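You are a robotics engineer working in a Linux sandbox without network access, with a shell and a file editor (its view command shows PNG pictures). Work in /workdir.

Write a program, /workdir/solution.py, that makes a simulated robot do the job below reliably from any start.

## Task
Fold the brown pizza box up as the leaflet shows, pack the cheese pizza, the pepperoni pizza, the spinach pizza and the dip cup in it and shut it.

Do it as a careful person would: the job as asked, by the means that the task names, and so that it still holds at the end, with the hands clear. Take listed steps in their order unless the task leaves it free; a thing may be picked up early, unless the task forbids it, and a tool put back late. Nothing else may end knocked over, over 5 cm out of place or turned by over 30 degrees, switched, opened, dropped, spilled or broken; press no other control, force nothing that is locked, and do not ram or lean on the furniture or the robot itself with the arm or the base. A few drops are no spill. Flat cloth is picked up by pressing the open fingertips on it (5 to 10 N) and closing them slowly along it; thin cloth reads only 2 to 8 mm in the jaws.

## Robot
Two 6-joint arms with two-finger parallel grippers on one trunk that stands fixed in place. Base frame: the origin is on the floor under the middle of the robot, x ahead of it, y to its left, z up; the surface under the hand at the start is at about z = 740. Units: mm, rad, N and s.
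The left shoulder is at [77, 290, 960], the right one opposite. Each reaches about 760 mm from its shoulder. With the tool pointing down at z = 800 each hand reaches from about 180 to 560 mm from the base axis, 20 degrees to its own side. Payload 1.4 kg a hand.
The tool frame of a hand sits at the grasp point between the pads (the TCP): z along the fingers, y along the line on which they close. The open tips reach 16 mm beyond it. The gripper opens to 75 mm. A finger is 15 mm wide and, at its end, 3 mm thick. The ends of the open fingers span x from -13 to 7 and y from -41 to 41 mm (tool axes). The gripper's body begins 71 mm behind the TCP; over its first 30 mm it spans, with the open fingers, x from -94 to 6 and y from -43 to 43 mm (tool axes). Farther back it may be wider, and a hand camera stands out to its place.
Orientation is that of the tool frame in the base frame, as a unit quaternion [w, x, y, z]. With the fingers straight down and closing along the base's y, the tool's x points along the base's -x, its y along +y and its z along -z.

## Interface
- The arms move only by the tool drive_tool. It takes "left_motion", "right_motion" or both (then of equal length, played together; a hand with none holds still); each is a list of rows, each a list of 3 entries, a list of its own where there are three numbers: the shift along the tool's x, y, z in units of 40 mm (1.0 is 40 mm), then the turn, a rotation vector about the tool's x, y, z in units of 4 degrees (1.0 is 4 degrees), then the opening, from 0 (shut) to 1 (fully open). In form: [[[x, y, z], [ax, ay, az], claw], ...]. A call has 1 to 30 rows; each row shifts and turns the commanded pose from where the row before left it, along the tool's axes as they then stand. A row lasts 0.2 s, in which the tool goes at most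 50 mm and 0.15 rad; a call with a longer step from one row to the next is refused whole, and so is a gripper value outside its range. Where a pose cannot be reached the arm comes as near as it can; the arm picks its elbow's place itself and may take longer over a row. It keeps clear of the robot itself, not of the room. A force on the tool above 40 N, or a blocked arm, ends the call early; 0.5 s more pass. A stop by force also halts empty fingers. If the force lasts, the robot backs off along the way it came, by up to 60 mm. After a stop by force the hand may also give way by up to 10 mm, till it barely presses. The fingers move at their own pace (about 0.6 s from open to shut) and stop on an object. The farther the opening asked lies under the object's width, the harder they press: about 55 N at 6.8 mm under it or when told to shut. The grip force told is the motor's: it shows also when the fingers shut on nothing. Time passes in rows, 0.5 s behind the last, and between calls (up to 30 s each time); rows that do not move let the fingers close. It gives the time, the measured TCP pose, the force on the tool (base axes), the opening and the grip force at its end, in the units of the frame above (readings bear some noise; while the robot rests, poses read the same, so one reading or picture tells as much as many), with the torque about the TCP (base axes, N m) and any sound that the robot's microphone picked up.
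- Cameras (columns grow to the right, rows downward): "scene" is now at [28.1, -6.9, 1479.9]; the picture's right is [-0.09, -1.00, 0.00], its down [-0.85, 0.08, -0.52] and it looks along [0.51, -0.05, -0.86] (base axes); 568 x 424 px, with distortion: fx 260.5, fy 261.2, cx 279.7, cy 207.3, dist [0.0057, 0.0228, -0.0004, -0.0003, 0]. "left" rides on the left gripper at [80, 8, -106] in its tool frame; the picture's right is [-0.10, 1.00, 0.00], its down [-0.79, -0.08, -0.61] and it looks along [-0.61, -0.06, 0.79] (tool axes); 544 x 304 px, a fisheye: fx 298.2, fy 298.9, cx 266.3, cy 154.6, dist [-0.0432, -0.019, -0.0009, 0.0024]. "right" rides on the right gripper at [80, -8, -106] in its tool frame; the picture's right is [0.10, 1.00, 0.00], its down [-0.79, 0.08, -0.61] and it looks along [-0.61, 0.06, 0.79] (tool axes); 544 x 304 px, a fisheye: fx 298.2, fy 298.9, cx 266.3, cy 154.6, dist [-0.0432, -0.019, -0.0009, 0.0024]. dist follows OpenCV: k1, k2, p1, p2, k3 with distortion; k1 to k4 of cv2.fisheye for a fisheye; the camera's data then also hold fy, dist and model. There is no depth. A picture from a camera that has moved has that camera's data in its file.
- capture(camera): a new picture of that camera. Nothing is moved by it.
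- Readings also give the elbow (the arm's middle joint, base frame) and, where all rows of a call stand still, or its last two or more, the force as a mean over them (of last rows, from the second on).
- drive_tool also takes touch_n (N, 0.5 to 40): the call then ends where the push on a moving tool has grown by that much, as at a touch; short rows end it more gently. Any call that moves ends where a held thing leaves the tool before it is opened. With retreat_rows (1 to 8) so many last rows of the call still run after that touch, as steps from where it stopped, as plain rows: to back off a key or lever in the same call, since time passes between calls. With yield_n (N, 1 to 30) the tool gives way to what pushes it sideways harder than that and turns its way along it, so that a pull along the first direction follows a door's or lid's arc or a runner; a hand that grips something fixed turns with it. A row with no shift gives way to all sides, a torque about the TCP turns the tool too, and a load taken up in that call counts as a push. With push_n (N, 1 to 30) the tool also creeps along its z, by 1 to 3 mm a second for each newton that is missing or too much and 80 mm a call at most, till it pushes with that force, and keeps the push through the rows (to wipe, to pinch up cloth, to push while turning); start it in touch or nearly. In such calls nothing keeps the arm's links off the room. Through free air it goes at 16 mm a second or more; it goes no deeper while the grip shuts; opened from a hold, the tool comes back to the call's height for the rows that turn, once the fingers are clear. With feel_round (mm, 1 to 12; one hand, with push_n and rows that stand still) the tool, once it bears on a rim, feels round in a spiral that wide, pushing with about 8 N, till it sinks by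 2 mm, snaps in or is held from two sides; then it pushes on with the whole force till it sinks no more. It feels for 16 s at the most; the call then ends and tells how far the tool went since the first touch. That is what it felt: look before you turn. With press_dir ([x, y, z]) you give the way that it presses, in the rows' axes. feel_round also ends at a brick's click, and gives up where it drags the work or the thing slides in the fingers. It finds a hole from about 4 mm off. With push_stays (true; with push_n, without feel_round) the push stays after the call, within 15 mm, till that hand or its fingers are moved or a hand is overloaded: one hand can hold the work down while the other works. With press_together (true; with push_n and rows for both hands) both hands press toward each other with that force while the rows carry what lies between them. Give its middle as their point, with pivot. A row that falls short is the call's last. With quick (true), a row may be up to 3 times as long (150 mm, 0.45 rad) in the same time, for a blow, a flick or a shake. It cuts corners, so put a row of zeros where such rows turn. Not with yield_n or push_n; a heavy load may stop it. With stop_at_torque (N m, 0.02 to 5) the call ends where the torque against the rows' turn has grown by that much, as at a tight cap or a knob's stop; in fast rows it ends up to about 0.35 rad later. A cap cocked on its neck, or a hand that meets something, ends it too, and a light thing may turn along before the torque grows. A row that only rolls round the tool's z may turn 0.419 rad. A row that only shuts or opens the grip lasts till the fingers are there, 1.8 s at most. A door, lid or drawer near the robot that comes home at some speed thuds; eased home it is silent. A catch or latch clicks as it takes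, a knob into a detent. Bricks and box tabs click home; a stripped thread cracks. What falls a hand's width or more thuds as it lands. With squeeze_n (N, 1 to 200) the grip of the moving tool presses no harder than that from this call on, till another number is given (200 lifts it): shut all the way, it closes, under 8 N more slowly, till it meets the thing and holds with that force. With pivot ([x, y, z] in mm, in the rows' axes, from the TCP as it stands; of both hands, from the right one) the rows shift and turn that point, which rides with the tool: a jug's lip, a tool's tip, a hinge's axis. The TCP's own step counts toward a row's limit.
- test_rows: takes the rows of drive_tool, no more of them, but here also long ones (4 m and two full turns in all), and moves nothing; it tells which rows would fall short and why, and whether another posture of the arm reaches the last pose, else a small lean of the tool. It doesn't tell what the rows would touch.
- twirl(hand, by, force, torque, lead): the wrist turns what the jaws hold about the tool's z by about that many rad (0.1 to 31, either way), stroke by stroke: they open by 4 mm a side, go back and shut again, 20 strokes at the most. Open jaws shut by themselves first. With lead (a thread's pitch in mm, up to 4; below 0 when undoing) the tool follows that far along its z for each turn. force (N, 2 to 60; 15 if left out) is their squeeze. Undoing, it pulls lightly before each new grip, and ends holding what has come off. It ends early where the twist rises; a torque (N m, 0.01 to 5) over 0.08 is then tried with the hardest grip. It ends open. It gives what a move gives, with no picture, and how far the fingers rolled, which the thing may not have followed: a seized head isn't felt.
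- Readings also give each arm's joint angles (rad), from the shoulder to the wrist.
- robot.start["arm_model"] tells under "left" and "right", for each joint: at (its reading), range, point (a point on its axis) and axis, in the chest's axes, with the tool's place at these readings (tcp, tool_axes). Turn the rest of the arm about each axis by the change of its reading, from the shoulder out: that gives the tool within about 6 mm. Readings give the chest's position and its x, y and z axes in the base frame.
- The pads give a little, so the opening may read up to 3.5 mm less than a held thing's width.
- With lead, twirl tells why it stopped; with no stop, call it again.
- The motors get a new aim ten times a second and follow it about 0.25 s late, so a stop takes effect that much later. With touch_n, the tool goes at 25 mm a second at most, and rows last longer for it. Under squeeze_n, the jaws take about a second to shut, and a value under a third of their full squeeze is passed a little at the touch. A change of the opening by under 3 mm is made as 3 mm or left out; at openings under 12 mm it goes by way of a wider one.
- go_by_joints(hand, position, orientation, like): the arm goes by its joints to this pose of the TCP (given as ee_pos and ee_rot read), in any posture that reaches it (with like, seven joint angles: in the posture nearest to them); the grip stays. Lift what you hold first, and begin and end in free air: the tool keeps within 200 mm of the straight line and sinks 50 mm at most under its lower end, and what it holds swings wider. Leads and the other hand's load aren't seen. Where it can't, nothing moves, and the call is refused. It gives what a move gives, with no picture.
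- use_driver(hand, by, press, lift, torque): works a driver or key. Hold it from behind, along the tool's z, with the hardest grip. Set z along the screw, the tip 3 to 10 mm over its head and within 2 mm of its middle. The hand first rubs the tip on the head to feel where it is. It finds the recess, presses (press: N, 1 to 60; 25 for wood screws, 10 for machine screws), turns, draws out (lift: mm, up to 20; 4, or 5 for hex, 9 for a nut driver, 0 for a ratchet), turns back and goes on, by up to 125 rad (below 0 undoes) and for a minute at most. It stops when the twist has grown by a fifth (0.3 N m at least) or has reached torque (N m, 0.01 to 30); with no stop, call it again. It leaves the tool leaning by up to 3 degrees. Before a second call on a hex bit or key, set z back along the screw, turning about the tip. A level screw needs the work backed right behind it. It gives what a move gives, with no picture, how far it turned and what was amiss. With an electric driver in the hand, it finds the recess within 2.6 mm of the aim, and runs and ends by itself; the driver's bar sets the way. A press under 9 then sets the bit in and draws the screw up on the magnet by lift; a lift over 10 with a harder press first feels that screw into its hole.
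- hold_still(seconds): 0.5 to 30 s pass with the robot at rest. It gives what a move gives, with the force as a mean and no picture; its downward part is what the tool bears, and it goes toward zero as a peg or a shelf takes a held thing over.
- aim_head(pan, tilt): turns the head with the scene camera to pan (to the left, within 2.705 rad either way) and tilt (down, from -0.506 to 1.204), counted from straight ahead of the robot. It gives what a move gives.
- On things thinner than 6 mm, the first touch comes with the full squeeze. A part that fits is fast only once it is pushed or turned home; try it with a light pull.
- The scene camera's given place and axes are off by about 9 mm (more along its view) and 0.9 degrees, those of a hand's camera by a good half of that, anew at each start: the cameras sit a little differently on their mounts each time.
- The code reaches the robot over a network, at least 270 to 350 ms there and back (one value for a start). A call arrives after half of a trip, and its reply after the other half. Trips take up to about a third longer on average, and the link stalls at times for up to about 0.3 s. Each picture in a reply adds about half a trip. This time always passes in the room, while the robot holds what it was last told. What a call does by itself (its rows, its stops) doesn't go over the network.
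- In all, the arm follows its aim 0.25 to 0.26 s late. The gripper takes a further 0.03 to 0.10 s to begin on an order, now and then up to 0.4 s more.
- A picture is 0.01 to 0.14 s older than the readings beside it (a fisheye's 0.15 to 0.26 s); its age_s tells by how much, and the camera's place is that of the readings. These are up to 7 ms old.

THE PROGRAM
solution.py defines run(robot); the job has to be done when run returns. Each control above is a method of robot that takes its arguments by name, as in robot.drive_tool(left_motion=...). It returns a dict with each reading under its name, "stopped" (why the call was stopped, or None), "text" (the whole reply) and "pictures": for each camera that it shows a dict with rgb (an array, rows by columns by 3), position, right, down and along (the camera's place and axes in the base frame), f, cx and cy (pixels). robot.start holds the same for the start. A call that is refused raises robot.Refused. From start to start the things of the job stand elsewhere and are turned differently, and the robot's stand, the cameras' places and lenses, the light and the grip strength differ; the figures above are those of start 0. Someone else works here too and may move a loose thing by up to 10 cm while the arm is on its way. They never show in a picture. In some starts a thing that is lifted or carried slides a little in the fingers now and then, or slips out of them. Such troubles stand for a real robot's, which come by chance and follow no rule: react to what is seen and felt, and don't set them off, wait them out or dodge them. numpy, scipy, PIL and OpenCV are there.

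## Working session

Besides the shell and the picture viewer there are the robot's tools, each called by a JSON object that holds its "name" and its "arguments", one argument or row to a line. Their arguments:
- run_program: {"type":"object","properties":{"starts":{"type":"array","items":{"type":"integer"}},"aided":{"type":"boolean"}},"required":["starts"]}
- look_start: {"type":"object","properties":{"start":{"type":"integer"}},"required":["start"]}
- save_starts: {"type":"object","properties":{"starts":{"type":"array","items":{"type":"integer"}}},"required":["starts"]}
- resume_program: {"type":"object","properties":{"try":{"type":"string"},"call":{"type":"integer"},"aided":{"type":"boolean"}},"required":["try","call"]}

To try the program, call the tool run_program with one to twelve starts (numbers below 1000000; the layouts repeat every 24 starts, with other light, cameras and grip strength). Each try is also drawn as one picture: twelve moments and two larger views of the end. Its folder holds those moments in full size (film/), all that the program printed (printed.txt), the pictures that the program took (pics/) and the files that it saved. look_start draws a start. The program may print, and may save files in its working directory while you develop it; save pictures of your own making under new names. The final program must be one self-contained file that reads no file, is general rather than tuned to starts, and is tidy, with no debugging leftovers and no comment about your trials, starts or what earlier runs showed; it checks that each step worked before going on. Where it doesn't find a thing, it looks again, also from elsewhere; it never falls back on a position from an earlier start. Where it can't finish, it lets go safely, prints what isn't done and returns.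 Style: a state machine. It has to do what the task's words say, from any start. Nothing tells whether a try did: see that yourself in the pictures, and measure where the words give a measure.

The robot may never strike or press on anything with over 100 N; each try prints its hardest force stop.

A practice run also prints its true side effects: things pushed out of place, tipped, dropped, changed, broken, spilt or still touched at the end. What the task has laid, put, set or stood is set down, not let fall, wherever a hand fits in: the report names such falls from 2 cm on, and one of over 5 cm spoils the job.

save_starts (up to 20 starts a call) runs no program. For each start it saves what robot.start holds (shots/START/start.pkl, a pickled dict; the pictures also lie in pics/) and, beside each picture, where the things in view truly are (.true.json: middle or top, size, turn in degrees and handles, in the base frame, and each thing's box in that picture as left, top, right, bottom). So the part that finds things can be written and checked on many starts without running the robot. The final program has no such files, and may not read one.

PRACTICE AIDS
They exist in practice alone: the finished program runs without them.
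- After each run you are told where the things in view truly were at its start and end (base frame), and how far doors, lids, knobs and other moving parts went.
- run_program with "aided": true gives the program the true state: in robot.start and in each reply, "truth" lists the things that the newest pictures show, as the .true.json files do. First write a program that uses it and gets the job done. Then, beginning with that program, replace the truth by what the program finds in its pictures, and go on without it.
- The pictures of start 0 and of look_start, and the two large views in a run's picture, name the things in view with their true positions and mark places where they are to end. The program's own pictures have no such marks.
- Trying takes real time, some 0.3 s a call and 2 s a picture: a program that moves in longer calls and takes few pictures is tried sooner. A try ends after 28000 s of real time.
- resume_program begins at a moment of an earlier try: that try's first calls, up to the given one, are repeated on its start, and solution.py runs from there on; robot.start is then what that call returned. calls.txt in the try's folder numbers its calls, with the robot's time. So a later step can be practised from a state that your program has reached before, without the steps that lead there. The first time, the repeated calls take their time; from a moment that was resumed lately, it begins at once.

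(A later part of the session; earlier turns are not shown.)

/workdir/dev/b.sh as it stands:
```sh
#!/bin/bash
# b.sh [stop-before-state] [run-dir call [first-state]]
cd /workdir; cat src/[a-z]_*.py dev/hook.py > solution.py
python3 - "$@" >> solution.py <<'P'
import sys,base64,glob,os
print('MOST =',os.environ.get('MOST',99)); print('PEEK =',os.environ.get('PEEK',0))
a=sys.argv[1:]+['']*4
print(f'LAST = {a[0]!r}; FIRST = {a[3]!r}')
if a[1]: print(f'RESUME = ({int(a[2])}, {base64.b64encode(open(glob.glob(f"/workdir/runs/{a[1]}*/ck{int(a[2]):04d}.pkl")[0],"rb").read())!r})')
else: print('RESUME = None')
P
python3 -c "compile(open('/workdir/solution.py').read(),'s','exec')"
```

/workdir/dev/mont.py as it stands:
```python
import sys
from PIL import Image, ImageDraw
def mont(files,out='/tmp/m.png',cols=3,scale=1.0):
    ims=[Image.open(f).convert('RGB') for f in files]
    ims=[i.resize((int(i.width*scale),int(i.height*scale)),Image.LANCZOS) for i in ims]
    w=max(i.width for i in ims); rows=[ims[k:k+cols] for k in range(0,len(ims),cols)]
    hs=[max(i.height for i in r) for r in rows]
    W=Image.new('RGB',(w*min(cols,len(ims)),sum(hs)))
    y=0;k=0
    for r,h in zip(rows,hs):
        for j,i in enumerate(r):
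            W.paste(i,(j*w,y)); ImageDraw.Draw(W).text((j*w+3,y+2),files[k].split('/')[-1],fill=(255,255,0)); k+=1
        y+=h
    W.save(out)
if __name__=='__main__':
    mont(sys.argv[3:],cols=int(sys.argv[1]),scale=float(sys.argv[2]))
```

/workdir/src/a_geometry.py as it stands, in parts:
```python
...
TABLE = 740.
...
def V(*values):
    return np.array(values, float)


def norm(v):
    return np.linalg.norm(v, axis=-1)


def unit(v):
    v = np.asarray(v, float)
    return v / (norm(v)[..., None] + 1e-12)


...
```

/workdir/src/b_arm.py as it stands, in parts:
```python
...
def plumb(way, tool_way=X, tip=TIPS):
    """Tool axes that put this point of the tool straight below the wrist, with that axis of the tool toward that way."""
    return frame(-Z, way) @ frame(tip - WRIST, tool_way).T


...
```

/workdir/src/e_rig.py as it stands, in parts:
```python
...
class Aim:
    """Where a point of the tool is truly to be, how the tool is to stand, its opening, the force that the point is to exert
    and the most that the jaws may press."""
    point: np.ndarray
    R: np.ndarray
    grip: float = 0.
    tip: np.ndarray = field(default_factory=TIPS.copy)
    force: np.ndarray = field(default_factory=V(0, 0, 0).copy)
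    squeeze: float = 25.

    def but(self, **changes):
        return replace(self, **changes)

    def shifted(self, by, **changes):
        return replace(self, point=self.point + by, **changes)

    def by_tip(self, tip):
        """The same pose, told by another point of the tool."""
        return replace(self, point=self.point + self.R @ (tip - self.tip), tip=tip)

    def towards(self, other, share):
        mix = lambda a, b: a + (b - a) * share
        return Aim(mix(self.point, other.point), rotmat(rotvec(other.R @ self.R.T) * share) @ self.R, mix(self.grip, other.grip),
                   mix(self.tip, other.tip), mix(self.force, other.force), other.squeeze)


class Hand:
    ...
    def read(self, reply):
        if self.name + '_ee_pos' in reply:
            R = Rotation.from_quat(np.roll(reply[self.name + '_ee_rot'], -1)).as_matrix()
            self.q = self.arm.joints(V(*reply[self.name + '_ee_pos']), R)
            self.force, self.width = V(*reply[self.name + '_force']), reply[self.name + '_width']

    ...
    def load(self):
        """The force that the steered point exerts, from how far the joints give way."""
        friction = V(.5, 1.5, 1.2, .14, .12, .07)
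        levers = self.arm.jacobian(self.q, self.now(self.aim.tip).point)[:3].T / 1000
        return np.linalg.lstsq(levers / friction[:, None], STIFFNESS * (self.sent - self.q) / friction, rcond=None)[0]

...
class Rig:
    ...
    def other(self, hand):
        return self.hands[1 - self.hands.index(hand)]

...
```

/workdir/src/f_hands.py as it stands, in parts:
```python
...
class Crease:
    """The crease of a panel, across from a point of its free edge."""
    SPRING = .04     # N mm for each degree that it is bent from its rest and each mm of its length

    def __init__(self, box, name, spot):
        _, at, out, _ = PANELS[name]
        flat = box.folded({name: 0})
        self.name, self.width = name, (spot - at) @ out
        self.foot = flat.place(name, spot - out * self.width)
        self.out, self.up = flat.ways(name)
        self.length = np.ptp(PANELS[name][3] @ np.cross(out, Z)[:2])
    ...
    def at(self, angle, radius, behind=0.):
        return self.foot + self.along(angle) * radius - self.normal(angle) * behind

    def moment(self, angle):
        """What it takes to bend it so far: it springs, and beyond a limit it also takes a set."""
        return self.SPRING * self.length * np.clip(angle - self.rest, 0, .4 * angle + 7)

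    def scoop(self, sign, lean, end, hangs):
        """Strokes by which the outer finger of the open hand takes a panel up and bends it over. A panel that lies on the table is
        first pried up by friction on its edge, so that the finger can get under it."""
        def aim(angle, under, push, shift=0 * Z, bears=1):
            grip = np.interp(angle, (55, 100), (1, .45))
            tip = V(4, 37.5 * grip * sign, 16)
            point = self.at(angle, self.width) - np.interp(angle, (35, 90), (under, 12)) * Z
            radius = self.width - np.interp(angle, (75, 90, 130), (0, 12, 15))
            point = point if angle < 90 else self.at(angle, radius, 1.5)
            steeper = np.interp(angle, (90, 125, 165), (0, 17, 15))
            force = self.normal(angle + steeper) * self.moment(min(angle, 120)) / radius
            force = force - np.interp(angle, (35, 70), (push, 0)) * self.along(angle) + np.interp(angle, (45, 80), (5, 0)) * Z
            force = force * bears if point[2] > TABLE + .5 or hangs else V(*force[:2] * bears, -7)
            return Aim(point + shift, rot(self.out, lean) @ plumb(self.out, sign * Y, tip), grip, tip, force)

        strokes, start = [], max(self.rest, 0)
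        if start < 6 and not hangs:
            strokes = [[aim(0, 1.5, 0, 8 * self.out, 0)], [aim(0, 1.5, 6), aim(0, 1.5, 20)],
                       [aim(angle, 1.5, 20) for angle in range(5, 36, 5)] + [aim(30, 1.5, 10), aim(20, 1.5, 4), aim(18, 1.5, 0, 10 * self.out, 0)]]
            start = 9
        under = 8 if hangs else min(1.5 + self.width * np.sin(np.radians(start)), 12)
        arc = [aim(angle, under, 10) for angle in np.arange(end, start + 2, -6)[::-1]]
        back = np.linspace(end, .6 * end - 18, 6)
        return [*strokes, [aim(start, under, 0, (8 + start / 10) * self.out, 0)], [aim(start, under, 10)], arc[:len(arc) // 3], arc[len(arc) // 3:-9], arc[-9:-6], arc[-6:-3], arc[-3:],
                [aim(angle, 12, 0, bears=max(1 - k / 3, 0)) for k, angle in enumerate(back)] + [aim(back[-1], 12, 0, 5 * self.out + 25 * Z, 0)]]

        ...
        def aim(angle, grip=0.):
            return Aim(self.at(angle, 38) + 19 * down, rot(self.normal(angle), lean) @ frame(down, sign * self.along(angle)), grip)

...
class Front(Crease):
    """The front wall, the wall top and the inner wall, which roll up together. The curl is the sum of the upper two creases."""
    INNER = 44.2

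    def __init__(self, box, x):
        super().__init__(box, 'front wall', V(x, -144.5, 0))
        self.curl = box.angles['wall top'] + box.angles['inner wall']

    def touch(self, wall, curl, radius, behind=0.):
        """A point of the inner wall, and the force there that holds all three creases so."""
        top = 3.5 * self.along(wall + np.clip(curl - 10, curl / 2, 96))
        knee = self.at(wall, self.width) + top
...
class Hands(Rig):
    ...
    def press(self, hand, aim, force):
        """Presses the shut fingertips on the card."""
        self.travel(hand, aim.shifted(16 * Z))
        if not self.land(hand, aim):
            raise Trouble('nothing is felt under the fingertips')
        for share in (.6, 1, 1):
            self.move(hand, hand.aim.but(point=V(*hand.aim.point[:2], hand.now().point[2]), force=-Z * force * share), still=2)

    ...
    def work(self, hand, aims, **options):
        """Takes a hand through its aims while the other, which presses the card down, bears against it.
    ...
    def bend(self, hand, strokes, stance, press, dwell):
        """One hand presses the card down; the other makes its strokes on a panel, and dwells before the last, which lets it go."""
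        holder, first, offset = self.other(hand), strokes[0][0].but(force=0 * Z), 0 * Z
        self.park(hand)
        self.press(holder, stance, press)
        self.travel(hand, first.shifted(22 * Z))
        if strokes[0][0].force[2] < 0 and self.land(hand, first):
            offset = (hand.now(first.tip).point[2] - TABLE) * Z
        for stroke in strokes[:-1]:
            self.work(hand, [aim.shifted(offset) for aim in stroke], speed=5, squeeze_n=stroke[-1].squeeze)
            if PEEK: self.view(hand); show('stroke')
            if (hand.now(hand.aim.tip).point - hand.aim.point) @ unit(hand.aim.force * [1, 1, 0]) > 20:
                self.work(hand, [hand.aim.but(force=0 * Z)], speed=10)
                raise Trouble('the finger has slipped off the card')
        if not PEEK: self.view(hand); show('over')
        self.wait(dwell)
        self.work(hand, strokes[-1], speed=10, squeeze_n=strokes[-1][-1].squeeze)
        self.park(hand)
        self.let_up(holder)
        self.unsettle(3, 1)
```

{"name": "resume_program", "arguments": {
  "try": "050_start4",
  "call": 391,
  "aided": true
}}

```text
start 4: the program ran to its end; ended at 1094 s after 29 calls; force stops 0; side effects: pizza box lid is still touched; picture: runs/059_start4/film.png
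truly, at the start (base frame, mm): brown pizza box middle [466.0, -72.0, 741.0], turned 5.0 degrees; cheese pizza middle [469.0, 381.0, 760.0], turned -53.0 degrees; brown pizza box inside top [466.0, -70.0, 743.0], turned 5.0 degrees; pepperoni pizza middle [594.0, -483.0, 760.0], turned 113.0 degrees; spinach pizza middle [548.0, 441.0, 760.0], turned 27.0 degrees; dip cup middle [498.0, -454.0, 762.0], turned 73.0 degrees; brown pizza box left front ear middle [362.0, -204.0, 741.0], turned to -0.0 degrees (shut 90.0, open 0.0); brown pizza box left side middle [351.0, -82.0, 741.0], turned to 0.0 degrees (shut 90.0, open 0.0); brown pizza box front wall middle [477.0, -192.0, 741.0], turned to -0.0 degrees (shut 90.0, open 0.0); brown pizza box wall top middle [479.0, -219.0, 741.0], turned to -0.0 degrees (shut 90.0, open 0.0); brown pizza box inner wall middle [482.0, -246.0, 741.0], turned to 0.0 degrees (shut 90.0, open 0.0); brown pizza box left back ear middle [340.0, 37.0, 741.0], turned to 0.0 degrees (shut 90.0, open 0.0); brown pizza box right front ear middle [592.0, -183.0, 741.0], turned to -0.0 degrees (shut 90.0, open 0.0); brown pizza box back wall middle [454.0, 49.0, 741.0], turned to -0.0 degrees (shut 90.0, open 0.0); brown pizza box right side middle [581.0, -61.0, 741.0], turned to 0.0 degrees (shut 90.0, open 0.0); brown pizza box lid flap middle [433.0, 274.0, 741.0], turned to 0.0 degrees (shut 90.0, open 0.0)
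truly, at the end (base frame, mm): brown pizza box middle [397.0, -89.0, 742.0], turned 1.0 degrees; cheese pizza middle [469.0, 381.0, 760.0], turned -53.0 degrees; brown pizza box inside top [397.0, -87.0, 743.0], turned 1.0 degrees; pepperoni pizza middle [594.0, -483.0, 760.0], turned 113.0 degrees; dip cup middle [498.0, -454.0, 762.0], turned 73.0 degrees; brown pizza box right lid wing middle [483.0, 153.0, 760.0], turned to 75.9 degrees (shut 90.0, open 0.0); brown pizza box lid middle [392.0, 147.0, 741.0], turned to 0.0 degrees (shut 90.0, open 0.0); brown pizza box lid flap middle [389.0, 258.0, 741.0], turned to 0.1 degrees (shut 90.0, open 0.0); brown pizza box left lid wing middle [286.0, 148.0, 742.0], turned to 0.1 degrees (shut 90.0, open 0.0); brown pizza box back wall middle [394.0, 32.0, 742.0], turned to -0.0 degrees (shut 90.0, open 0.0); brown pizza box right back ear middle [460.0, 8.0, 766.0], turned to 84.5 degrees (shut 90.0, open 0.0); serving board middle [508.0, 411.0, 746.0], turned -53.0 degrees; brown pizza box right side middle [489.0, -87.0, 766.0], turned to 89.6 degrees (shut 90.0, open 0.0); brown pizza box left side middle [306.0, -91.0, 766.0], turned to 89.5 degrees (shut 90.0, open 0.0); brown pizza box inner wall middle [400.0, -179.0, 767.0], turned to 97.0 degrees (shut 90.0, open 0.0); brown pizza box wall top middle [400.0, -183.0, 790.0], turned to 82.0 degrees (shut 90.0, open 0.0)
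truly, parts that move: brown pizza box left front ear turns from 90 (shut) to 0 (open) degrees: -0 at the start, -0 to -0 on the way, -0 at the end; brown pizza box left side turns from 90 (shut) to 0 (open) degrees: 0 at the start, 0 to 89.5 on the way, 89.5 at the end; brown pizza box front wall turns from 90 (shut) to 0 (open) degrees: -0 at the start, -0 to 89.5 on the way, 89.5 at the end; brown pizza box wall top turns from 90 (shut) to 0 (open) degrees: -0 at the start, -0 to 82 on the way, 82 at the end; brown pizza box inner wall turns from 90 (shut) to 0 (open) degrees: 0 at the start, 0 to 97 on the way, 97 at the end; brown pizza box left back ear turns from 90 (shut) to 0 (open) degrees: 0 at the start, 0 to 89.5 on the way, 89.5 at the end; brown pizza box right front ear turns from 90 (shut) to 0 (open) degrees: -0 at the start, -0 to 89.6 on the way, 89.6 at the end; brown pizza box back wall turns from 90 (shut) to 0 (open) degrees: -0 at the start, -0 to -0 on the way, -0 at the end
#391 team 2.5 left [135.7 265.    0. ] [-0.18, -0.26, -0.95] holder [-35. 290.   3.] [0.63, 0.17, -0.75]
#405 stroke TRUE [397. -89.   1.] 0 {'near side': 90, 'near back ear': 90, 'far side': 90, 'far back ear': 84}
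#407 stroke TRUE [397. -89.   1.] 0 {}
#409 stroke TRUE [397. -89.   1.] 0 {'far wing': 3}
#411 stroke TRUE [397. -89.   1.] 0 {}
#413 stroke TRUE [397. -89.   1.] 0 {}
#415 stroke TRUE [397. -89.   1.] 0 {'far wing': 38}
#417 stroke TRUE [397. -89.   1.] 0 {'far wing': 118}
#419 stroke TRUE [397. -89.   1.] 0 {'far wing': 76}
Traceback (most recent call last):
  File "solution.py", line 1246, in wings
    self.raise_panel(name, [(127.7 * sign, y) for y in (215, 240, 265, 290)], [(x * sign, y) for x in range(-35, 26, 15) for y in range(170, 311, 20)], 152)
    ~~~~~~~~~~~~~~~~^^^^^^^^^^^^^^^^^^^^^^^^^^^^^^^^^^^^^^^^^^^^^^^^^^^^^^^^^^^^^^^^^^^^^^^^^^^^^^^^^^^^^^^^^^^^^^^^^^^^^^^^^^^^^^^^^^^^^^^^^^^^^^^^^^^^^^^^
  File "solution.py", line 1164, in raise_panel
    rig.bend(*team, press=28, dwell=15)
    ~~~~~~~~^^^^^^^^^^^^^^^^^^^^^^^^^^^
  File "solution.py", line 1091, in bend
    raise Trouble('the finger has slipped off the card')
<run_path>.Trouble: the finger has slipped off the card
```

```bash
cd /workdir; grep ' l aim' runs/059_start4/detail.txt | tail -7; python3 dev/mont.py 2 1.3 $(ls runs/059_start4/pics/*left.png | tail -4)
```

```text
#408 bend l aim [135.8 264.9  11.6] off [-0.9 -3.5  2.5] f [0. 0. 0.] load [ 1.8  0.9 -4.9] F [-8.   2.3  0.8] w 74.5 
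#410 bend l aim [136.2 264.9  -1. ] off [-4.6 -1.2 -0. ] f [ 0.  0. -7.] load [ 1.4  0.5 -7.8] F [-7.6  0.8  4.6] w 74.5 
#412 bend l aim [127.3 264.9  -1. ] off [-3.1 -2.3 -1.1] f [-10.1   1.6  -7. ] load [-9.2  2.4 -5.7] F [ 8.1 -2.5  7.2] w 75.0 
#414 bend l aim [109.8 264.9  24.8] off [ 7.5 -3.1 -1.2] f [-6.3  1.1  2.9] load [-7.5  1.7  5.9] F [11.5 -2.3 -3.3] w 75.0 
#416 bend l aim [ 84.7 264.9  28.5] off [-11.3   0.9  -3.3] f [-11.    2.3  -2.3] load [-8.6  2.6  1.7] F [ 6.9 -1.  -0.1] w 37.7 
#418 bend l aim [ 76.7 264.9  25.2] off [-49.   13.2  -4.6] f [-10.7   2.4  -8.5] load [-0.7  0.1 -2. ] F [2.5 0.3 0. ] w 34.9 
#420 bend l aim [ 76.7 264.9  25.2] off [-2.7 -1.4 -0.5] f [0. 0. 0.] load [1.2 0.4 0.2] F [ 3.9 -0.9 -3. ] w 34.9 
```

View /tmp/m.png

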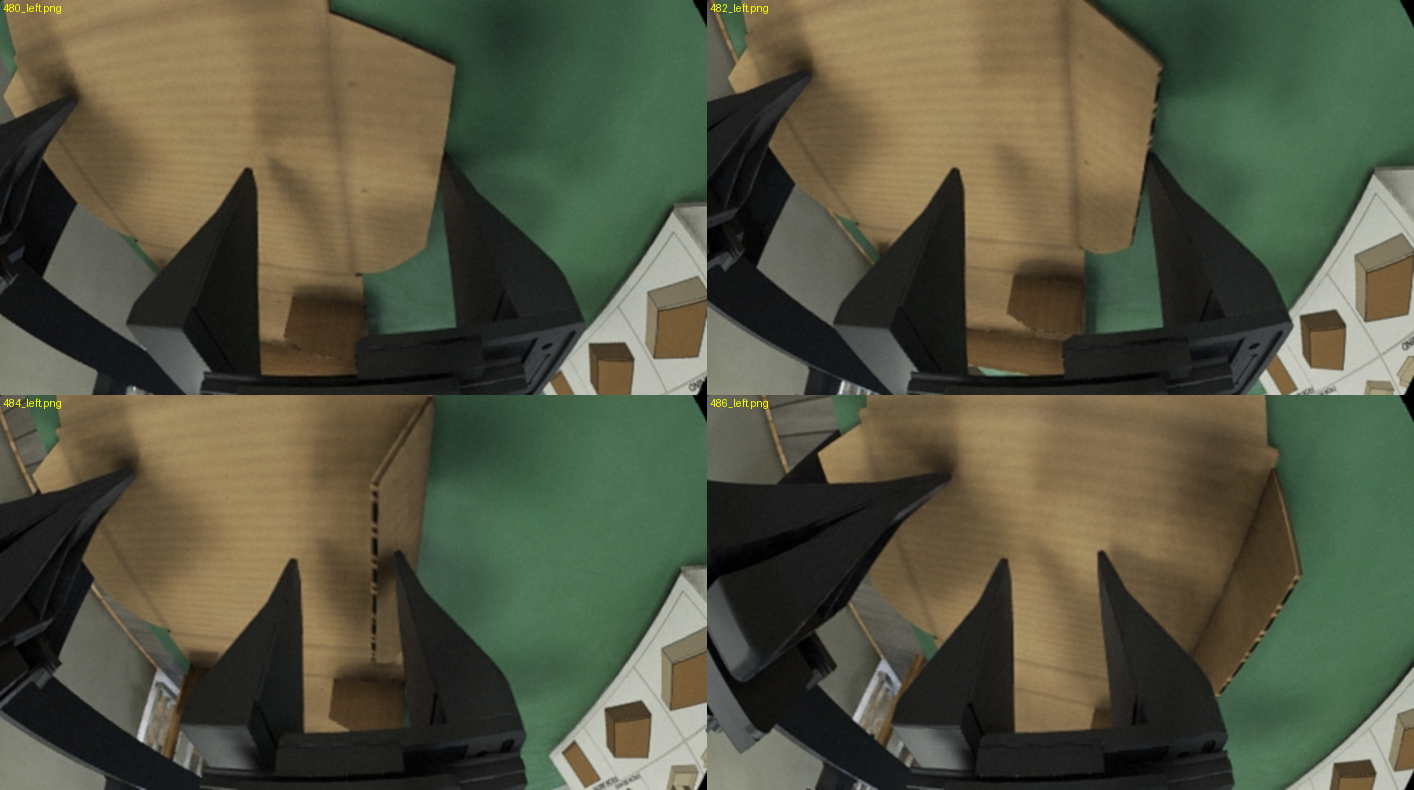

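```bash
cd /workdir; python3 - <<'P'
s=open('src/f_hands.py').read()
s=s.replace("    SPRING = .04     # N mm","    SPRING = .026    # N mm")
s=s.replace("    INNER = 44.2\n","    SPRING, INNER = .04, 44.2\n")
s=s.replace("self.moment(min(angle, 120)) / radius","self.moment(angle) / radius")
s=s.replace("np.interp(angle, (90, 125, 165), (0, 17, 15))","np.interp(angle, (100, 130, 170), (0, 10, 10))")
s=s.replace("plumb(self.out, sign * Y, tip), grip, tip, force)\n\n        strokes, start","plumb(self.out, sign * Y, tip), grip, tip, force, springy=angle > 65)\n\n        strokes, start")
s=s.replace("""        arc = [aim(angle, under, 10) for angle in np.arange(end, start + 2, -6)[::-1]]
""","""        marks = [start] + [mark for mark in (40, 76, 96, 114, 132, 150) if start + 15 < mark < end - 8] + [end]
        arcs = [[aim(angle, under, 10) for angle in np.linspace(a, b, int((b - a) / 6) + 2)[1:]] for a, b in zip(marks, marks[1:])]
""")
s=s.replace("arc[:len(arc) // 3], arc[len(arc) // 3:-9], arc[-9:-6], arc[-6:-3], arc[-3:],","*arcs,")
s=s.replace("""        holder, first, offset = self.other(hand), strokes[0][0].but(force=0 * Z), 0 * Z
""","""        holder, first, offset, stiffness = self.other(hand), strokes[0][0].but(force=0 * Z), 0 * Z, 1.
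""")
s=s.replace("""            self.work(hand, [aim.shifted(offset) for aim in stroke], speed=5, squeeze_n=stroke[-1].squeeze)
""","""            self.work(hand, [aim.shifted(offset, force=aim.force * (stiffness if aim.springy else 1)) for aim in stroke], speed=5, squeeze_n=stroke[-1].squeeze)
            push = hand.aim.force * [1, 1, 0]
            if stroke[-1].springy and norm(push) > 4:
                stiffness = np.clip(stiffness * (hand.load() @ push) / (push @ push), .6, 1.7)
""")
s=s.replace("@ unit(hand.aim.force * [1, 1, 0]) > 20","@ unit(push) > 20")
open('src/f_hands.py','w').write(s)
s=open('src/e_rig.py').read()
s=s.replace('''    and the most that the jaws may press."""''','''    and the most that the jaws may press. A springy force is one that goes with the card's stiffness."""''')
s=s.replace("    squeeze: float = 25.\n","    squeeze: float = 25.\n    springy: bool = False\n")
s=s.replace("mix(self.force, other.force), other.squeeze)","mix(self.force, other.force), other.squeeze, other.springy)")
open('src/e_rig.py','w').write(s)
s=open('src/g_job.py').read()
s=s.replace("for y in range(170, 311, 20)], 152)","for y in range(170, 311, 20)], 158)")
open('src/g_job.py','w').write(s)
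P
PEEK=1 MOST=4 dev/b.sh lid 050 391
```

```text
(no output)
```

{"name": "resume_program", "arguments": {
  "try": "050_start4",
  "call": 391,
  "aided": true
}}

```text
start 4: the program ran to its end; ended at 1097 s after 32 calls; force stops 0; side effects: pizza box lid is still touched; picture: runs/060_start4/film.png
truly, at the start (base frame, mm): brown pizza box middle [466.0, -72.0, 741.0], turned 5.0 degrees; cheese pizza middle [469.0, 381.0, 760.0], turned -53.0 degrees; brown pizza box inside top [466.0, -70.0, 743.0], turned 5.0 degrees; pepperoni pizza middle [594.0, -483.0, 760.0], turned 113.0 degrees; spinach pizza middle [548.0, 441.0, 760.0], turned 27.0 degrees; dip cup middle [498.0, -454.0, 762.0], turned 73.0 degrees; brown pizza box left front ear middle [362.0, -204.0, 741.0], turned to -0.0 degrees (shut 90.0, open 0.0); brown pizza box left side middle [351.0, -82.0, 741.0], turned to 0.0 degrees (shut 90.0, open 0.0); brown pizza box front wall middle [477.0, -192.0, 741.0], turned to -0.0 degrees (shut 90.0, open 0.0); brown pizza box wall top middle [479.0, -219.0, 741.0], turned to -0.0 degrees (shut 90.0, open 0.0); brown pizza box inner wall middle [482.0, -246.0, 741.0], turned to 0.0 degrees (shut 90.0, open 0.0); brown pizza box left back ear middle [340.0, 37.0, 741.0], turned to 0.0 degrees (shut 90.0, open 0.0); brown pizza box right front ear middle [592.0, -183.0, 741.0], turned to -0.0 degrees (shut 90.0, open 0.0); brown pizza box back wall middle [454.0, 49.0, 741.0], turned to -0.0 degrees (shut 90.0, open 0.0); brown pizza box right side middle [581.0, -61.0, 741.0], turned to 0.0 degrees (shut 90.0, open 0.0); brown pizza box lid flap middle [433.0, 274.0, 741.0], turned to 0.0 degrees (shut 90.0, open 0.0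)
truly, at the end (base frame, mm): brown pizza box middle [398.0, -89.0, 742.0], turned 1.0 degrees; cheese pizza middle [469.0, 381.0, 760.0], turned -53.0 degrees; brown pizza box inside top [398.0, -87.0, 743.0], turned 1.0 degrees; pepperoni pizza middle [594.0, -483.0, 760.0], turned 113.0 degrees; dip cup middle [498.0, -454.0, 762.0], turned 73.0 degrees; brown pizza box right lid wing middle [486.0, 153.0, 759.0], turned to 69.4 degrees (shut 90.0, open 0.0); brown pizza box lid middle [392.0, 147.0, 741.0], turned to 0.0 degrees (shut 90.0, open 0.0); brown pizza box lid flap middle [389.0, 258.0, 741.0], turned to 0.1 degrees (shut 90.0, open 0.0); brown pizza box left lid wing middle [286.0, 148.0, 742.0], turned to 0.1 degrees (shut 90.0, open 0.0); brown pizza box back wall middle [395.0, 32.0, 742.0], turned to -0.0 degrees (shut 90.0, open 0.0); brown pizza box right back ear middle [460.0, 8.0, 766.0], turned to 84.5 degrees (shut 90.0, open 0.0); serving board middle [508.0, 411.0, 746.0], turned -53.0 degrees; brown pizza box right side middle [489.0, -87.0, 766.0], turned to 89.6 degrees (shut 90.0, open 0.0); brown pizza box left side middle [306.0, -91.0, 766.0], turned to 89.5 degrees (shut 90.0, open 0.0); brown pizza box inner wall middle [400.0, -179.0, 767.0], turned to 97.0 degrees (shut 90.0, open 0.0); brown pizza box wall top middle [400.0, -182.0, 790.0], turned to 82.0 degrees (shut 90.0, open 0.0)
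truly, parts that move: brown pizza box left front ear turns from 90 (shut) to 0 (open) degrees: -0 at the start, -0 to -0 on the way, -0 at the end; brown pizza box left side turns from 90 (shut) to 0 (open) degrees: 0 at the start, 0 to 89.5 on the way, 89.5 at the end; brown pizza box front wall turns from 90 (shut) to 0 (open) degrees: -0 at the start, -0 to 89.5 on the way, 89.5 at the end; brown pizza box wall top turns from 90 (shut) to 0 (open) degrees: -0 at the start, -0 to 82 on the way, 82 at the end; brown pizza box inner wall turns from 90 (shut) to 0 (open) degrees: 0 at the start, 0 to 97 on the way, 97 at the end; brown pizza box left back ear turns from 90 (shut) to 0 (open) degrees: 0 at the start, 0 to 89.5 on the way, 89.5 at the end; brown pizza box right front ear turns from 90 (shut) to 0 (open) degrees: -0 at the start, -0 to 89.6 on the way, 89.6 at the end; brown pizza box back wall turns from 90 (shut) to 0 (open) degrees: -0 at the start, -0 to -0 on the way, -0 at the end
#391 team 2.4 left [135.7 265.    0. ] [-0.18, -0.26, -0.95] holder [-35. 290.   3.] [0.63, 0.17, -0.75]
#406 stroke TRUE [398. -89.   1.] 0 {'near side': 90, 'near back ear': 90, 'far side': 90, 'far back ear': 84}
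#408 stroke TRUE [398. -89.   1.] 0 {}
#410 stroke TRUE [398. -89.   1.] 0 {'far wing': 4}
#412 stroke TRUE [398. -89.   1.] 0 {}
#414 stroke TRUE [398. -89.   1.] 0 {}
#416 stroke TRUE [398. -89.   1.] 0 {'far wing': 24}
#418 stroke TRUE [398. -89.   1.] 0 {'far wing': 52}
#420 stroke TRUE [398. -89.   1.] 0 {'far wing': 141}
#422 stroke TRUE [398. -89.   1.] 0 {'far wing': 69}
Traceback (most recent call last):
  File "solution.py", line 1251, in wings
    self.raise_panel(name, [(127.7 * sign, y) for y in (215, 240, 265, 290)], [(x * sign, y) for x in range(-35, 26, 15) for y in range(170, 311, 20)], 158)
    ~~~~~~~~~~~~~~~~^^^^^^^^^^^^^^^^^^^^^^^^^^^^^^^^^^^^^^^^^^^^^^^^^^^^^^^^^^^^^^^^^^^^^^^^^^^^^^^^^^^^^^^^^^^^^^^^^^^^^^^^^^^^^^^^^^^^^^^^^^^^^^^^^^^^^^^^
  File "solution.py", line 1169, in raise_panel
    rig.bend(*team, press=28, dwell=15)
    ~~~~~~~~^^^^^^^^^^^^^^^^^^^^^^^^^^^
  File "solution.py", line 1096, in bend
    raise Trouble('the finger has slipped off the card')
<run_path>.Trouble: the finger has slipped off the card
```

```bash
cd /workdir; grep ' l aim' runs/060_start4/detail.txt | tail -7; grep -h 'bend' runs/04[0-9]_start4/detail.txt | grep ' l aim' | head -24
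```

```text
#411 bend l aim [136.2 264.9  -1. ] off [-5.1 -1.3  0.2] f [ 0.  0. -7.] load [ 1.1  0.7 -7.9] F [-2.3 -0.2  3.8] w 74.5 
#413 bend l aim [127.3 264.9  -1. ] off [-2.4 -2.5 -1.1] f [-10.    1.5  -7. ] load [-9.5  2.5 -5.3] F [ 2.4 -1.4  6.7] w 75.0 
#415 bend l aim [118.2 264.9  18.4] off [ 4.5 -3.6 -3.6] f [-8.2  1.3  1.4] load [-9.4  2.3  8.2] F [13.3 -2.6 -4.8] w 75.0 
#417 bend l aim [ 96.9 265.   29.1] off [15.8 -4.2  0.3] f [-4.1  0.8  1.6] load [-7.4  1.4  4.5] F [11.2 -1.  -2.7] w 55.4 
#419 bend l aim [ 85.6 265.   28.8] off [-18.6   1.9  -3.3] f [-12.1   2.5  -1.3] load [-7.6  2.7  1.7] F [ 9.  -1.9 -0.3] w 37.1 
#421 bend l aim [ 77.5 265.   25.7] off [-42.5  10.2  -3.4] f [-8.4  1.9 -4.6] load [ 0.9  0.2 -1.5] F [-0.9  1.  -0.4] w 33.7 
#423 bend l aim [ 77.5 265.   25.7] off [-4.  -1.5 -0.8] f [0. 0. 0.] load [1.5 0.6 0.2] F [ 1.8 -0.2 -2.8] w 33.7 
#224 bend l aim [ 0.2 59.8 -0.3] off [-4.   0.2 -0.2] f [  0.   0. -18.] load [  0.6   0.5 -18.1] F [ 1.1  2.4 19.4] w 59.7
#226 bend l aim [ 0.2 59.8 -0.3] off [-3.6 -2.   1.2] f [ -0.   -6.6 -18. ] load [  0.8  -5.  -16.7] F [-1.6  8.8 19.1] w 59.7
#228 bend l aim [ 0.2 59.8 -0.3] off [-3.6 -0.6  0.3] f [ -0.   -2.9 -18. ] load [  0.8  -2.4 -17.9] F [-0.6  6.4 18.8] w 59.7
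#230 bend l aim [ 0.2 59.8 -0.3] off [-3.6 -0.5  0.3] f [ -0.   -2.4 -18. ] load [  0.8  -2.  -18.1] F [-0.7  5.  16.9] w 59.7
#232 bend l aim [ 0.2 59.8 -0.3] off [-4.1 -0.1  0.1] f [  0.   0. -18.] load [  0.8   0.4 -18. ] F [-0.2  3.1 18.2] w 59.7
#234 bend l aim [ 0.2 59.8 -0.3] off [-4.1 -0.1  0.1] f [  0.   0. -18.] load [  0.8   0.4 -18. ] F [ 1.3  2.5 16.8] w 59.7
#236 bend l aim [ 0.2 59.8 -0.3] off [-3.8 -0.6  0.4] f [ -0.   -1.6 -18. ] load [  0.8  -1.  -18. ] F [-1.8  5.1 17.8] w 59.7
#238 bend l aim [ 0.2 59.8 -0.3] off [-5.4 -4.7  0.5] f [ -0.   -1.6 -18. ] load [  0.7   3.1 -14.1] F [ 1.1  0.2 14.9] w 59.7
#240 bend l aim [ 0.2 59.8 -0.3] off [-5.8 -4.7  0.8] f [ -0.   -1.9 -18. ] load [  0.6   3.  -14.4] F [ 1.2 -1.  12.7] w 59.7
#242 bend l aim [ 0.2 59.8 -0.3] off [-5.5 -4.3  0.6] f [ -0.   -1.2 -18. ] load [  0.8   2.3 -16.4] F [-0.  -0.5 12.6] w 59.7
#245 bend l aim [ 0.2 59.8 -0.3] off [-5.1 -3.   0.3] f [  0.   0. -18.] load [  1.    1.4 -19.2] F [ 0.6 -0.2 13.7] w 59.7
#270 bend l aim [ 0.2 59.9 -0.3] off [-5.1  0.1 -0.5] f [  0.   0. -18.] load [  0.5   2.5 -14.2] F [-0.6  2.3 18.1] w 60.4
#272 bend l aim [ 0.2 59.9 -0.3] off [-4.3 -2.1  0.9] f [ -0.   -6.6 -18. ] load [  0.8  -4.1 -14.9] F [-3.4  8.5 17.9] w 60.4
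#274 bend l aim [ 0.2 59.9 -0.3] off [-4.3 -1.   0.4] f [ -0.   -3.1 -18. ] load [  0.8  -1.8 -17. ] F [ 0.7  3.3 17.8] w 60.4
#276 bend l aim [ 0.2 59.9 -0.3] off [-4.4 -1.   0.3] f [ -0.   -2.4 -18. ] load [  0.8  -1.  -16.7] F [-0.2  4.1 17.2] w 60.4
#278 bend l aim [ 0.2 59.9 -0.3] off [-5.   0.  -0.3] f [  0.   0. -18.] load [  0.8   1.3 -16.3] F [-0.8  2.3 17.5] w 60.2
#280 bend l aim [ 0.2 59.9 -0.3] off [-5.  -0.1 -0.2] f [  0.   0. -18.] load [  0.8   1.4 -16.2] F [-0.8  2.2 16.4] w 60.2
#282 bend l aim [ 0.2 59.9 -0.3] off [-4.6 -0.4  0.2] f [ -0.   -1.6 -18. ] load [  1.   -0.4 -16.1] F [-3.   5.6 15.9] w 60.2
#284 bend l aim [ 0.2 59.9 -0.3] off [-4.3 -0.9  0.2] f [ -0.   -1.6 -18. ] load [  0.7   0.1 -16.1] F [ 0.8  3.8 17.9] w 60.2
#286 bend l aim [ 0.2 59.9 -0.3] off [-4.3 -1.   0.3] f [ -0.   -1.9 -18. ] load [  0.8  -0.1 -15.7] F [-0.   2.4 16.8] w 60.2
#288 bend l aim [ 0.2 59.9 -0.3] off [-4.5 -0.9  0.1] f [ -0.   -1.2 -18. ] load [  0.7   0.4 -16.5] F [ 1.2  2.7 17.7] w 60.2
#291 bend l aim [ 0.2 59.9 -0.3] off [-5. -1. -0.] f [  0.   0. -18.] load [  0.9   1.6 -16.6] F [ 0.6  3.4 16.2] w 60.2
#224 bend l aim [ 0.3 59.8 -0. ] off [-3.7  0.1 -0.5] f [  0.   0. -18.] load [  0.6   0.7 -17.2] F [ 1.2  3.5 19.1] w 59.7
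#226 bend l aim [ 0.3 59.8 -0. ] off [-3.6 -2.3  0.7] f [ -0.   -6.6 -18. ] load [  0.5  -3.8 -14.7] F [-1.9  9.1 18.6] w 59.7
```

```bash
cd /workdir; python3 - <<'P'
s=open('src/f_hands.py').read()
old=s[s.index("            radius = self.width - np.interp(angle, (75, 90, 130)"):s.index("            force = force * bears if point[2] > TABLE + .5 or hangs")]
new="""            point = point if angle < 90 else self.at(angle, self.width - np.interp(angle, (90, 120), (12, 16)), 1.5)
            level = np.interp(angle, (35, 60, 120, 145, 170), (push, *bend * V(1, 1, .55, .1)))
            level *= np.clip((angle - self.rest + 10) / 50, 0, 1) if self.rest > 30 else 1
            force = Z * np.interp(angle, (0, 10, 45, 100, 130, 170), (3, 8, 7, 0, -.9 * bend, -1.6 * bend)) - self.out * level
"""
s=s.replace(old,new)
s=s.replace("""        strokes, start = [], max(self.rest, 0)
""","""        strokes, start, bend = [], max(self.rest, 0), 1.8 * self.length / self.width
""")
s=s.replace("for angle in range(5, 36, 5)]","for angle in range(5, 31, 5)]").replace("[aim(30, 1.5, 10), aim(20, 1.5, 4)","[aim(25, 1.5, 10), aim(20, 1.5, 4)")
open('src/f_hands.py','w').write(s)
s=open('src/g_job.py').read()
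s=s.replace("for y in range(170, 311, 20)], 158)","for y in range(170, 311, 20)], 165)")
open('src/g_job.py','w').write(s)
P
sed -n 36,62p src/f_hands.py; PEEK=1 MOST=4 dev/b.sh lid 050 391
```

```text
        return self.SPRING * self.length * np.clip(angle - self.rest, 0, .4 * angle + 7)

    def scoop(self, sign, lean, end, hangs):
        """Strokes by which the outer finger of the open hand takes a panel up and bends it over. A panel that lies on the table is
        first pried up by friction on its edge, so that the finger can get under it."""
        def aim(angle, under, push, shift=0 * Z, bears=1):
            grip = np.interp(angle, (55, 100), (1, .45))
            tip = V(4, 37.5 * grip * sign, 16)
            point = self.at(angle, self.width) - np.interp(angle, (35, 90), (under, 12)) * Z
            point = point if angle < 90 else self.at(angle, self.width - np.interp(angle, (90, 120), (12, 16)), 1.5)
            level = np.interp(angle, (35, 60, 120, 145, 170), (push, *bend * V(1, 1, .55, .1)))
            level *= np.clip((angle - self.rest + 10) / 50, 0, 1) if self.rest > 30 else 1
            force = Z * np.interp(angle, (0, 10, 45, 100, 130, 170), (3, 8, 7, 0, -.9 * bend, -1.6 * bend)) - self.out * level
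            force = force * bears if point[2] > TABLE + .5 or hangs else V(*force[:2] * bears, -7)
            return Aim(point + shift, rot(self.out, lean) @ plumb(self.out, sign * Y, tip), grip, tip, force, springy=angle > 65)

        strokes, start, bend = [], max(self.rest, 0), 1.8 * self.length / self.width
        if start < 6 and not hangs:
            strokes = [[aim(0, 1.5, 0, 8 * self.out, 0)], [aim(0, 1.5, 6), aim(0, 1.5, 20)],
                       [aim(angle, 1.5, 20) for angle in range(5, 31, 5)] + [aim(25, 1.5, 10), aim(20, 1.5, 4), aim(18, 1.5, 0, 10 * self.out, 0)]]
            start = 9
        under = 8 if hangs else min(1.5 + self.width * np.sin(np.radians(start)), 12)
        marks = [start] + [mark for mark in (40, 76, 96, 114, 132, 150) if start + 15 < mark < end - 8] + [end]
        arcs = [[aim(angle, under, 10) for angle in np.linspace(a, b, int((b - a) / 6) + 2)[1:]] for a, b in zip(marks, marks[1:])]
        back = np.linspace(end, .6 * end - 18, 6)
        return [*strokes, [aim(start, under, 0, (8 + start / 10) * self.out, 0)], [aim(start, under, 10)], *arcs,
                [aim(angle, 12, 0, bears=max(1 - k / 3, 0)) for k, angle in enumerate(back)] + [aim(back[-1], 12, 0, 5 * self.out + 25 * Z, 0)]]
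```

{"name": "resume_program", "arguments": {
  "try": "050_start4",
  "call": 391,
  "aided": true
}}

```text
start 4: the program ran to its end; ended at 1366 s after 139 calls; force stops 0; side effects: none; picture: runs/061_start4/film.png
truly, at the start (base frame, mm): brown pizza box middle [466.0, -72.0, 741.0], turned 5.0 degrees; cheese pizza middle [469.0, 381.0, 760.0], turned -53.0 degrees; brown pizza box inside top [466.0, -70.0, 743.0], turned 5.0 degrees; pepperoni pizza middle [594.0, -483.0, 760.0], turned 113.0 degrees; spinach pizza middle [548.0, 441.0, 760.0], turned 27.0 degrees; dip cup middle [498.0, -454.0, 762.0], turned 73.0 degrees; brown pizza box left front ear middle [362.0, -204.0, 741.0], turned to -0.0 degrees (shut 90.0, open 0.0); brown pizza box left side middle [351.0, -82.0, 741.0], turned to 0.0 degrees (shut 90.0, open 0.0); brown pizza box front wall middle [477.0, -192.0, 741.0], turned to -0.0 degrees (shut 90.0, open 0.0); brown pizza box wall top middle [479.0, -219.0, 741.0], turned to -0.0 degrees (shut 90.0, open 0.0); brown pizza box inner wall middle [482.0, -246.0, 741.0], turned to 0.0 degrees (shut 90.0, open 0.0); brown pizza box left back ear middle [340.0, 37.0, 741.0], turned to 0.0 degrees (shut 90.0, open 0.0); brown pizza box right front ear middle [592.0, -183.0, 741.0], turned to -0.0 degrees (shut 90.0, open 0.0); brown pizza box back wall middle [454.0, 49.0, 741.0], turned to -0.0 degrees (shut 90.0, open 0.0); brown pizza box right side middle [581.0, -61.0, 741.0], turned to 0.0 degrees (shut 90.0, open 0.0); brown pizza box lid flap middle [433.0, 274.0, 741.0], turned to 0.0 degrees (shut 90.0, open 0.0)
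truly, at the end (base frame, mm): brown pizza box middle [399.0, -89.0, 742.0], turned 1.0 degrees; cheese pizza middle [469.0, 381.0, 760.0], turned -53.0 degrees; brown pizza box inside top [399.0, -87.0, 743.0], turned 1.0 degrees; pepperoni pizza middle [594.0, -483.0, 760.0], turned 113.0 degrees; spinach pizza middle [548.0, 441.0, 760.0], turned 27.0 degrees; dip cup middle [498.0, -454.0, 762.0], turned 73.0 degrees; serving board middle [508.0, 411.0, 746.0], turned -53.0 degrees; serving board middle [546.0, -468.0, 746.0], turned 73.0 degrees; brown pizza box lid flap middle [393.0, 235.0, 761.0], turned to 99.9 degrees (shut 90.0, open 0.0); brown pizza box left front ear middle [339.0, -184.0, 766.0], turned to 89.6 degrees (shut 90.0, open 0.0); brown pizza box wall top middle [401.0, -182.0, 790.0], turned to 82.1 degrees (shut 90.0, open 0.0); brown pizza box front wall middle [402.0, -186.0, 766.0], turned to 89.5 degrees (shut 90.0, open 0.0); brown pizza box inner wall middle [401.0, -179.0, 767.0], turned to 97.0 degrees (shut 90.0, open 0.0); brown pizza box left lid wing middle [311.0, 149.0, 760.0], turned to 102.2 degrees (shut 90.0, open 0.0)
truly, parts that move: brown pizza box left front ear turns from 90 (shut) to 0 (open) degrees: -0 at the start, -0 to 89.6 on the way, 89.6 at the end; brown pizza box left side turns from 90 (shut) to 0 (open) degrees: 0 at the start, 0 to 89.5 on the way, 89.4 at the end; brown pizza box front wall turns from 90 (shut) to 0 (open) degrees: -0 at the start, -0 to 89.5 on the way, 89.5 at the end; brown pizza box wall top turns from 90 (shut) to 0 (open) degrees: -0 at the start, -0 to 82.1 on the way, 82.1 at the end; brown pizza box inner wall turns from 90 (shut) to 0 (open) degrees: 0 at the start, 0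 to 97 on the way, 97 at the end; brown pizza box left back ear turns from 90 (shut) to 0 (open) degrees: 0 at the start, 0 to 89.5 on the way, 89.4 at the end; brown pizza box right front ear turns from 90 (shut) to 0 (open) degrees: -0 at the start, -0 to 89.6 on the way, 89.6 at the end; brown pizza box back wall turns from 90 (shut) to 0 (open) degrees: -0 at the start, -0 to -0 on the way, -0 at the end
#391 team 2.4 left [135.7 265.    0. ] [-0.18, -0.26, -0.95] holder [-35. 290.   3.] [0.63, 0.17, -0.75]
#405 stroke TRUE [397. -89.   1.] 0 {'near side': 90, 'near back ear': 90, 'far side': 90, 'far back ear': 84}
#407 stroke TRUE [397. -89.   1.] 0 {}
#409 stroke TRUE [399. -89.   1.] 0 {}
#411 stroke TRUE [399. -89.   1.] 0 {}
#413 stroke TRUE [399. -89.   1.] 0 {}
#415 stroke TRUE [399. -89.   1.] 0 {'far wing': 27}
#417 stroke TRUE [399. -89.   1.] 0 {'far wing': 58}
#419 stroke TRUE [399. -89.   1.] 0 {'far wing': 129}
#421 stroke TRUE [399. -89.   1.] 0 {'far wing': 141}
#423 stroke TRUE [399. -89.   1.] 0 {'far wing': 151}
#425 stroke TRUE [399. -89.   1.] 0 {'far wing': 163}
#427 stroke TRUE [399. -89.   1.] 0 {'far wing': 168}
#434 rest TRUE [399. -89.   1.] 0 {'far wing': 103}
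#438 rest TRUE [399. -89.   1.] 0 {'wall top': 82, 'front wall': 90, 'inner wall': 97, 'far front ear': 90, 'near front ear': 90}
#440 == next wings t=1151.5
#440 team 3.1 right [-135.7  240.    -6.4] [0.18, 0.26, -0.95] holder [ 35. 250.   3.] [-0.17, -0.52, -0.84]
#450 stroke TRUE [399. -89.   1.] 0 {'far wing': 116}
#452 stroke TRUE [399. -89.   1.] 0 {}
#454 stroke TRUE [399. -89.   1.] 0 {'near wing': 27}
#456 stroke TRUE [399. -89.   1.] 0 {'near wing': 76}
#458 stroke TRUE [399. -89.   1.] 0 {'near wing': 99}
#460 stroke TRUE [399. -89.   1.] 0 {'near wing': 108}
#462 stroke TRUE [399. -89.   1.] 0 {'near wing': 120}
#464 stroke TRUE [399. -89.   1.] 0 {'near wing': 144}
#466 stroke TRUE [399. -89.   1.] 0 {'near wing': 167}
#473 rest TRUE [399. -89.   1.] 0 {'near wing': 102, 'far wing': 104}
#477 rest TRUE [399. -89.   1.] 0 {}
#479 == next wings t=1256.6
#479 == next flap t=1256.6
#479 team 1.9 left [ 30. 375.   0.] [0.26, -0.18, -0.95] holder [ -0. 195.   3.] [0.25, 0.25, -0.94]
#495 stroke TRUE [399. -89.   1.] 0 {}
#497 stroke TRUE [399. -89.   1.] 0 {}
#499 stroke TRUE [399. -89.   1.] 0 {'flap': 10}
#501 stroke TRUE [399. -89.   1.] 0 {}
#503 stroke TRUE [399. -89.   1.] 0 {}
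#505 stroke TRUE [399. -89.   1.] 0 {'flap': 39}
#507 stroke TRUE [399. -89.   1.] 0 {'flap': 92}
#509 stroke TRUE [399. -89.   1.] 0 {'flap': 108}
#511 stroke TRUE [399. -89.   1.] 0 {'flap': 124}
#513 stroke TRUE [399. -89.   1.] 0 {'flap': 138}
#515 stroke TRUE [399. -89.   1.] 0 {'flap': 152}
#517 stroke TRUE [399. -89.   1.] 0 {'flap': 164}
#524 rest TRUE [399. -89.   1.] 0 {'flap': 100}
#528 rest TRUE [399. -89.   1.] 0 {}
#530 == next lid t=1364.9
```

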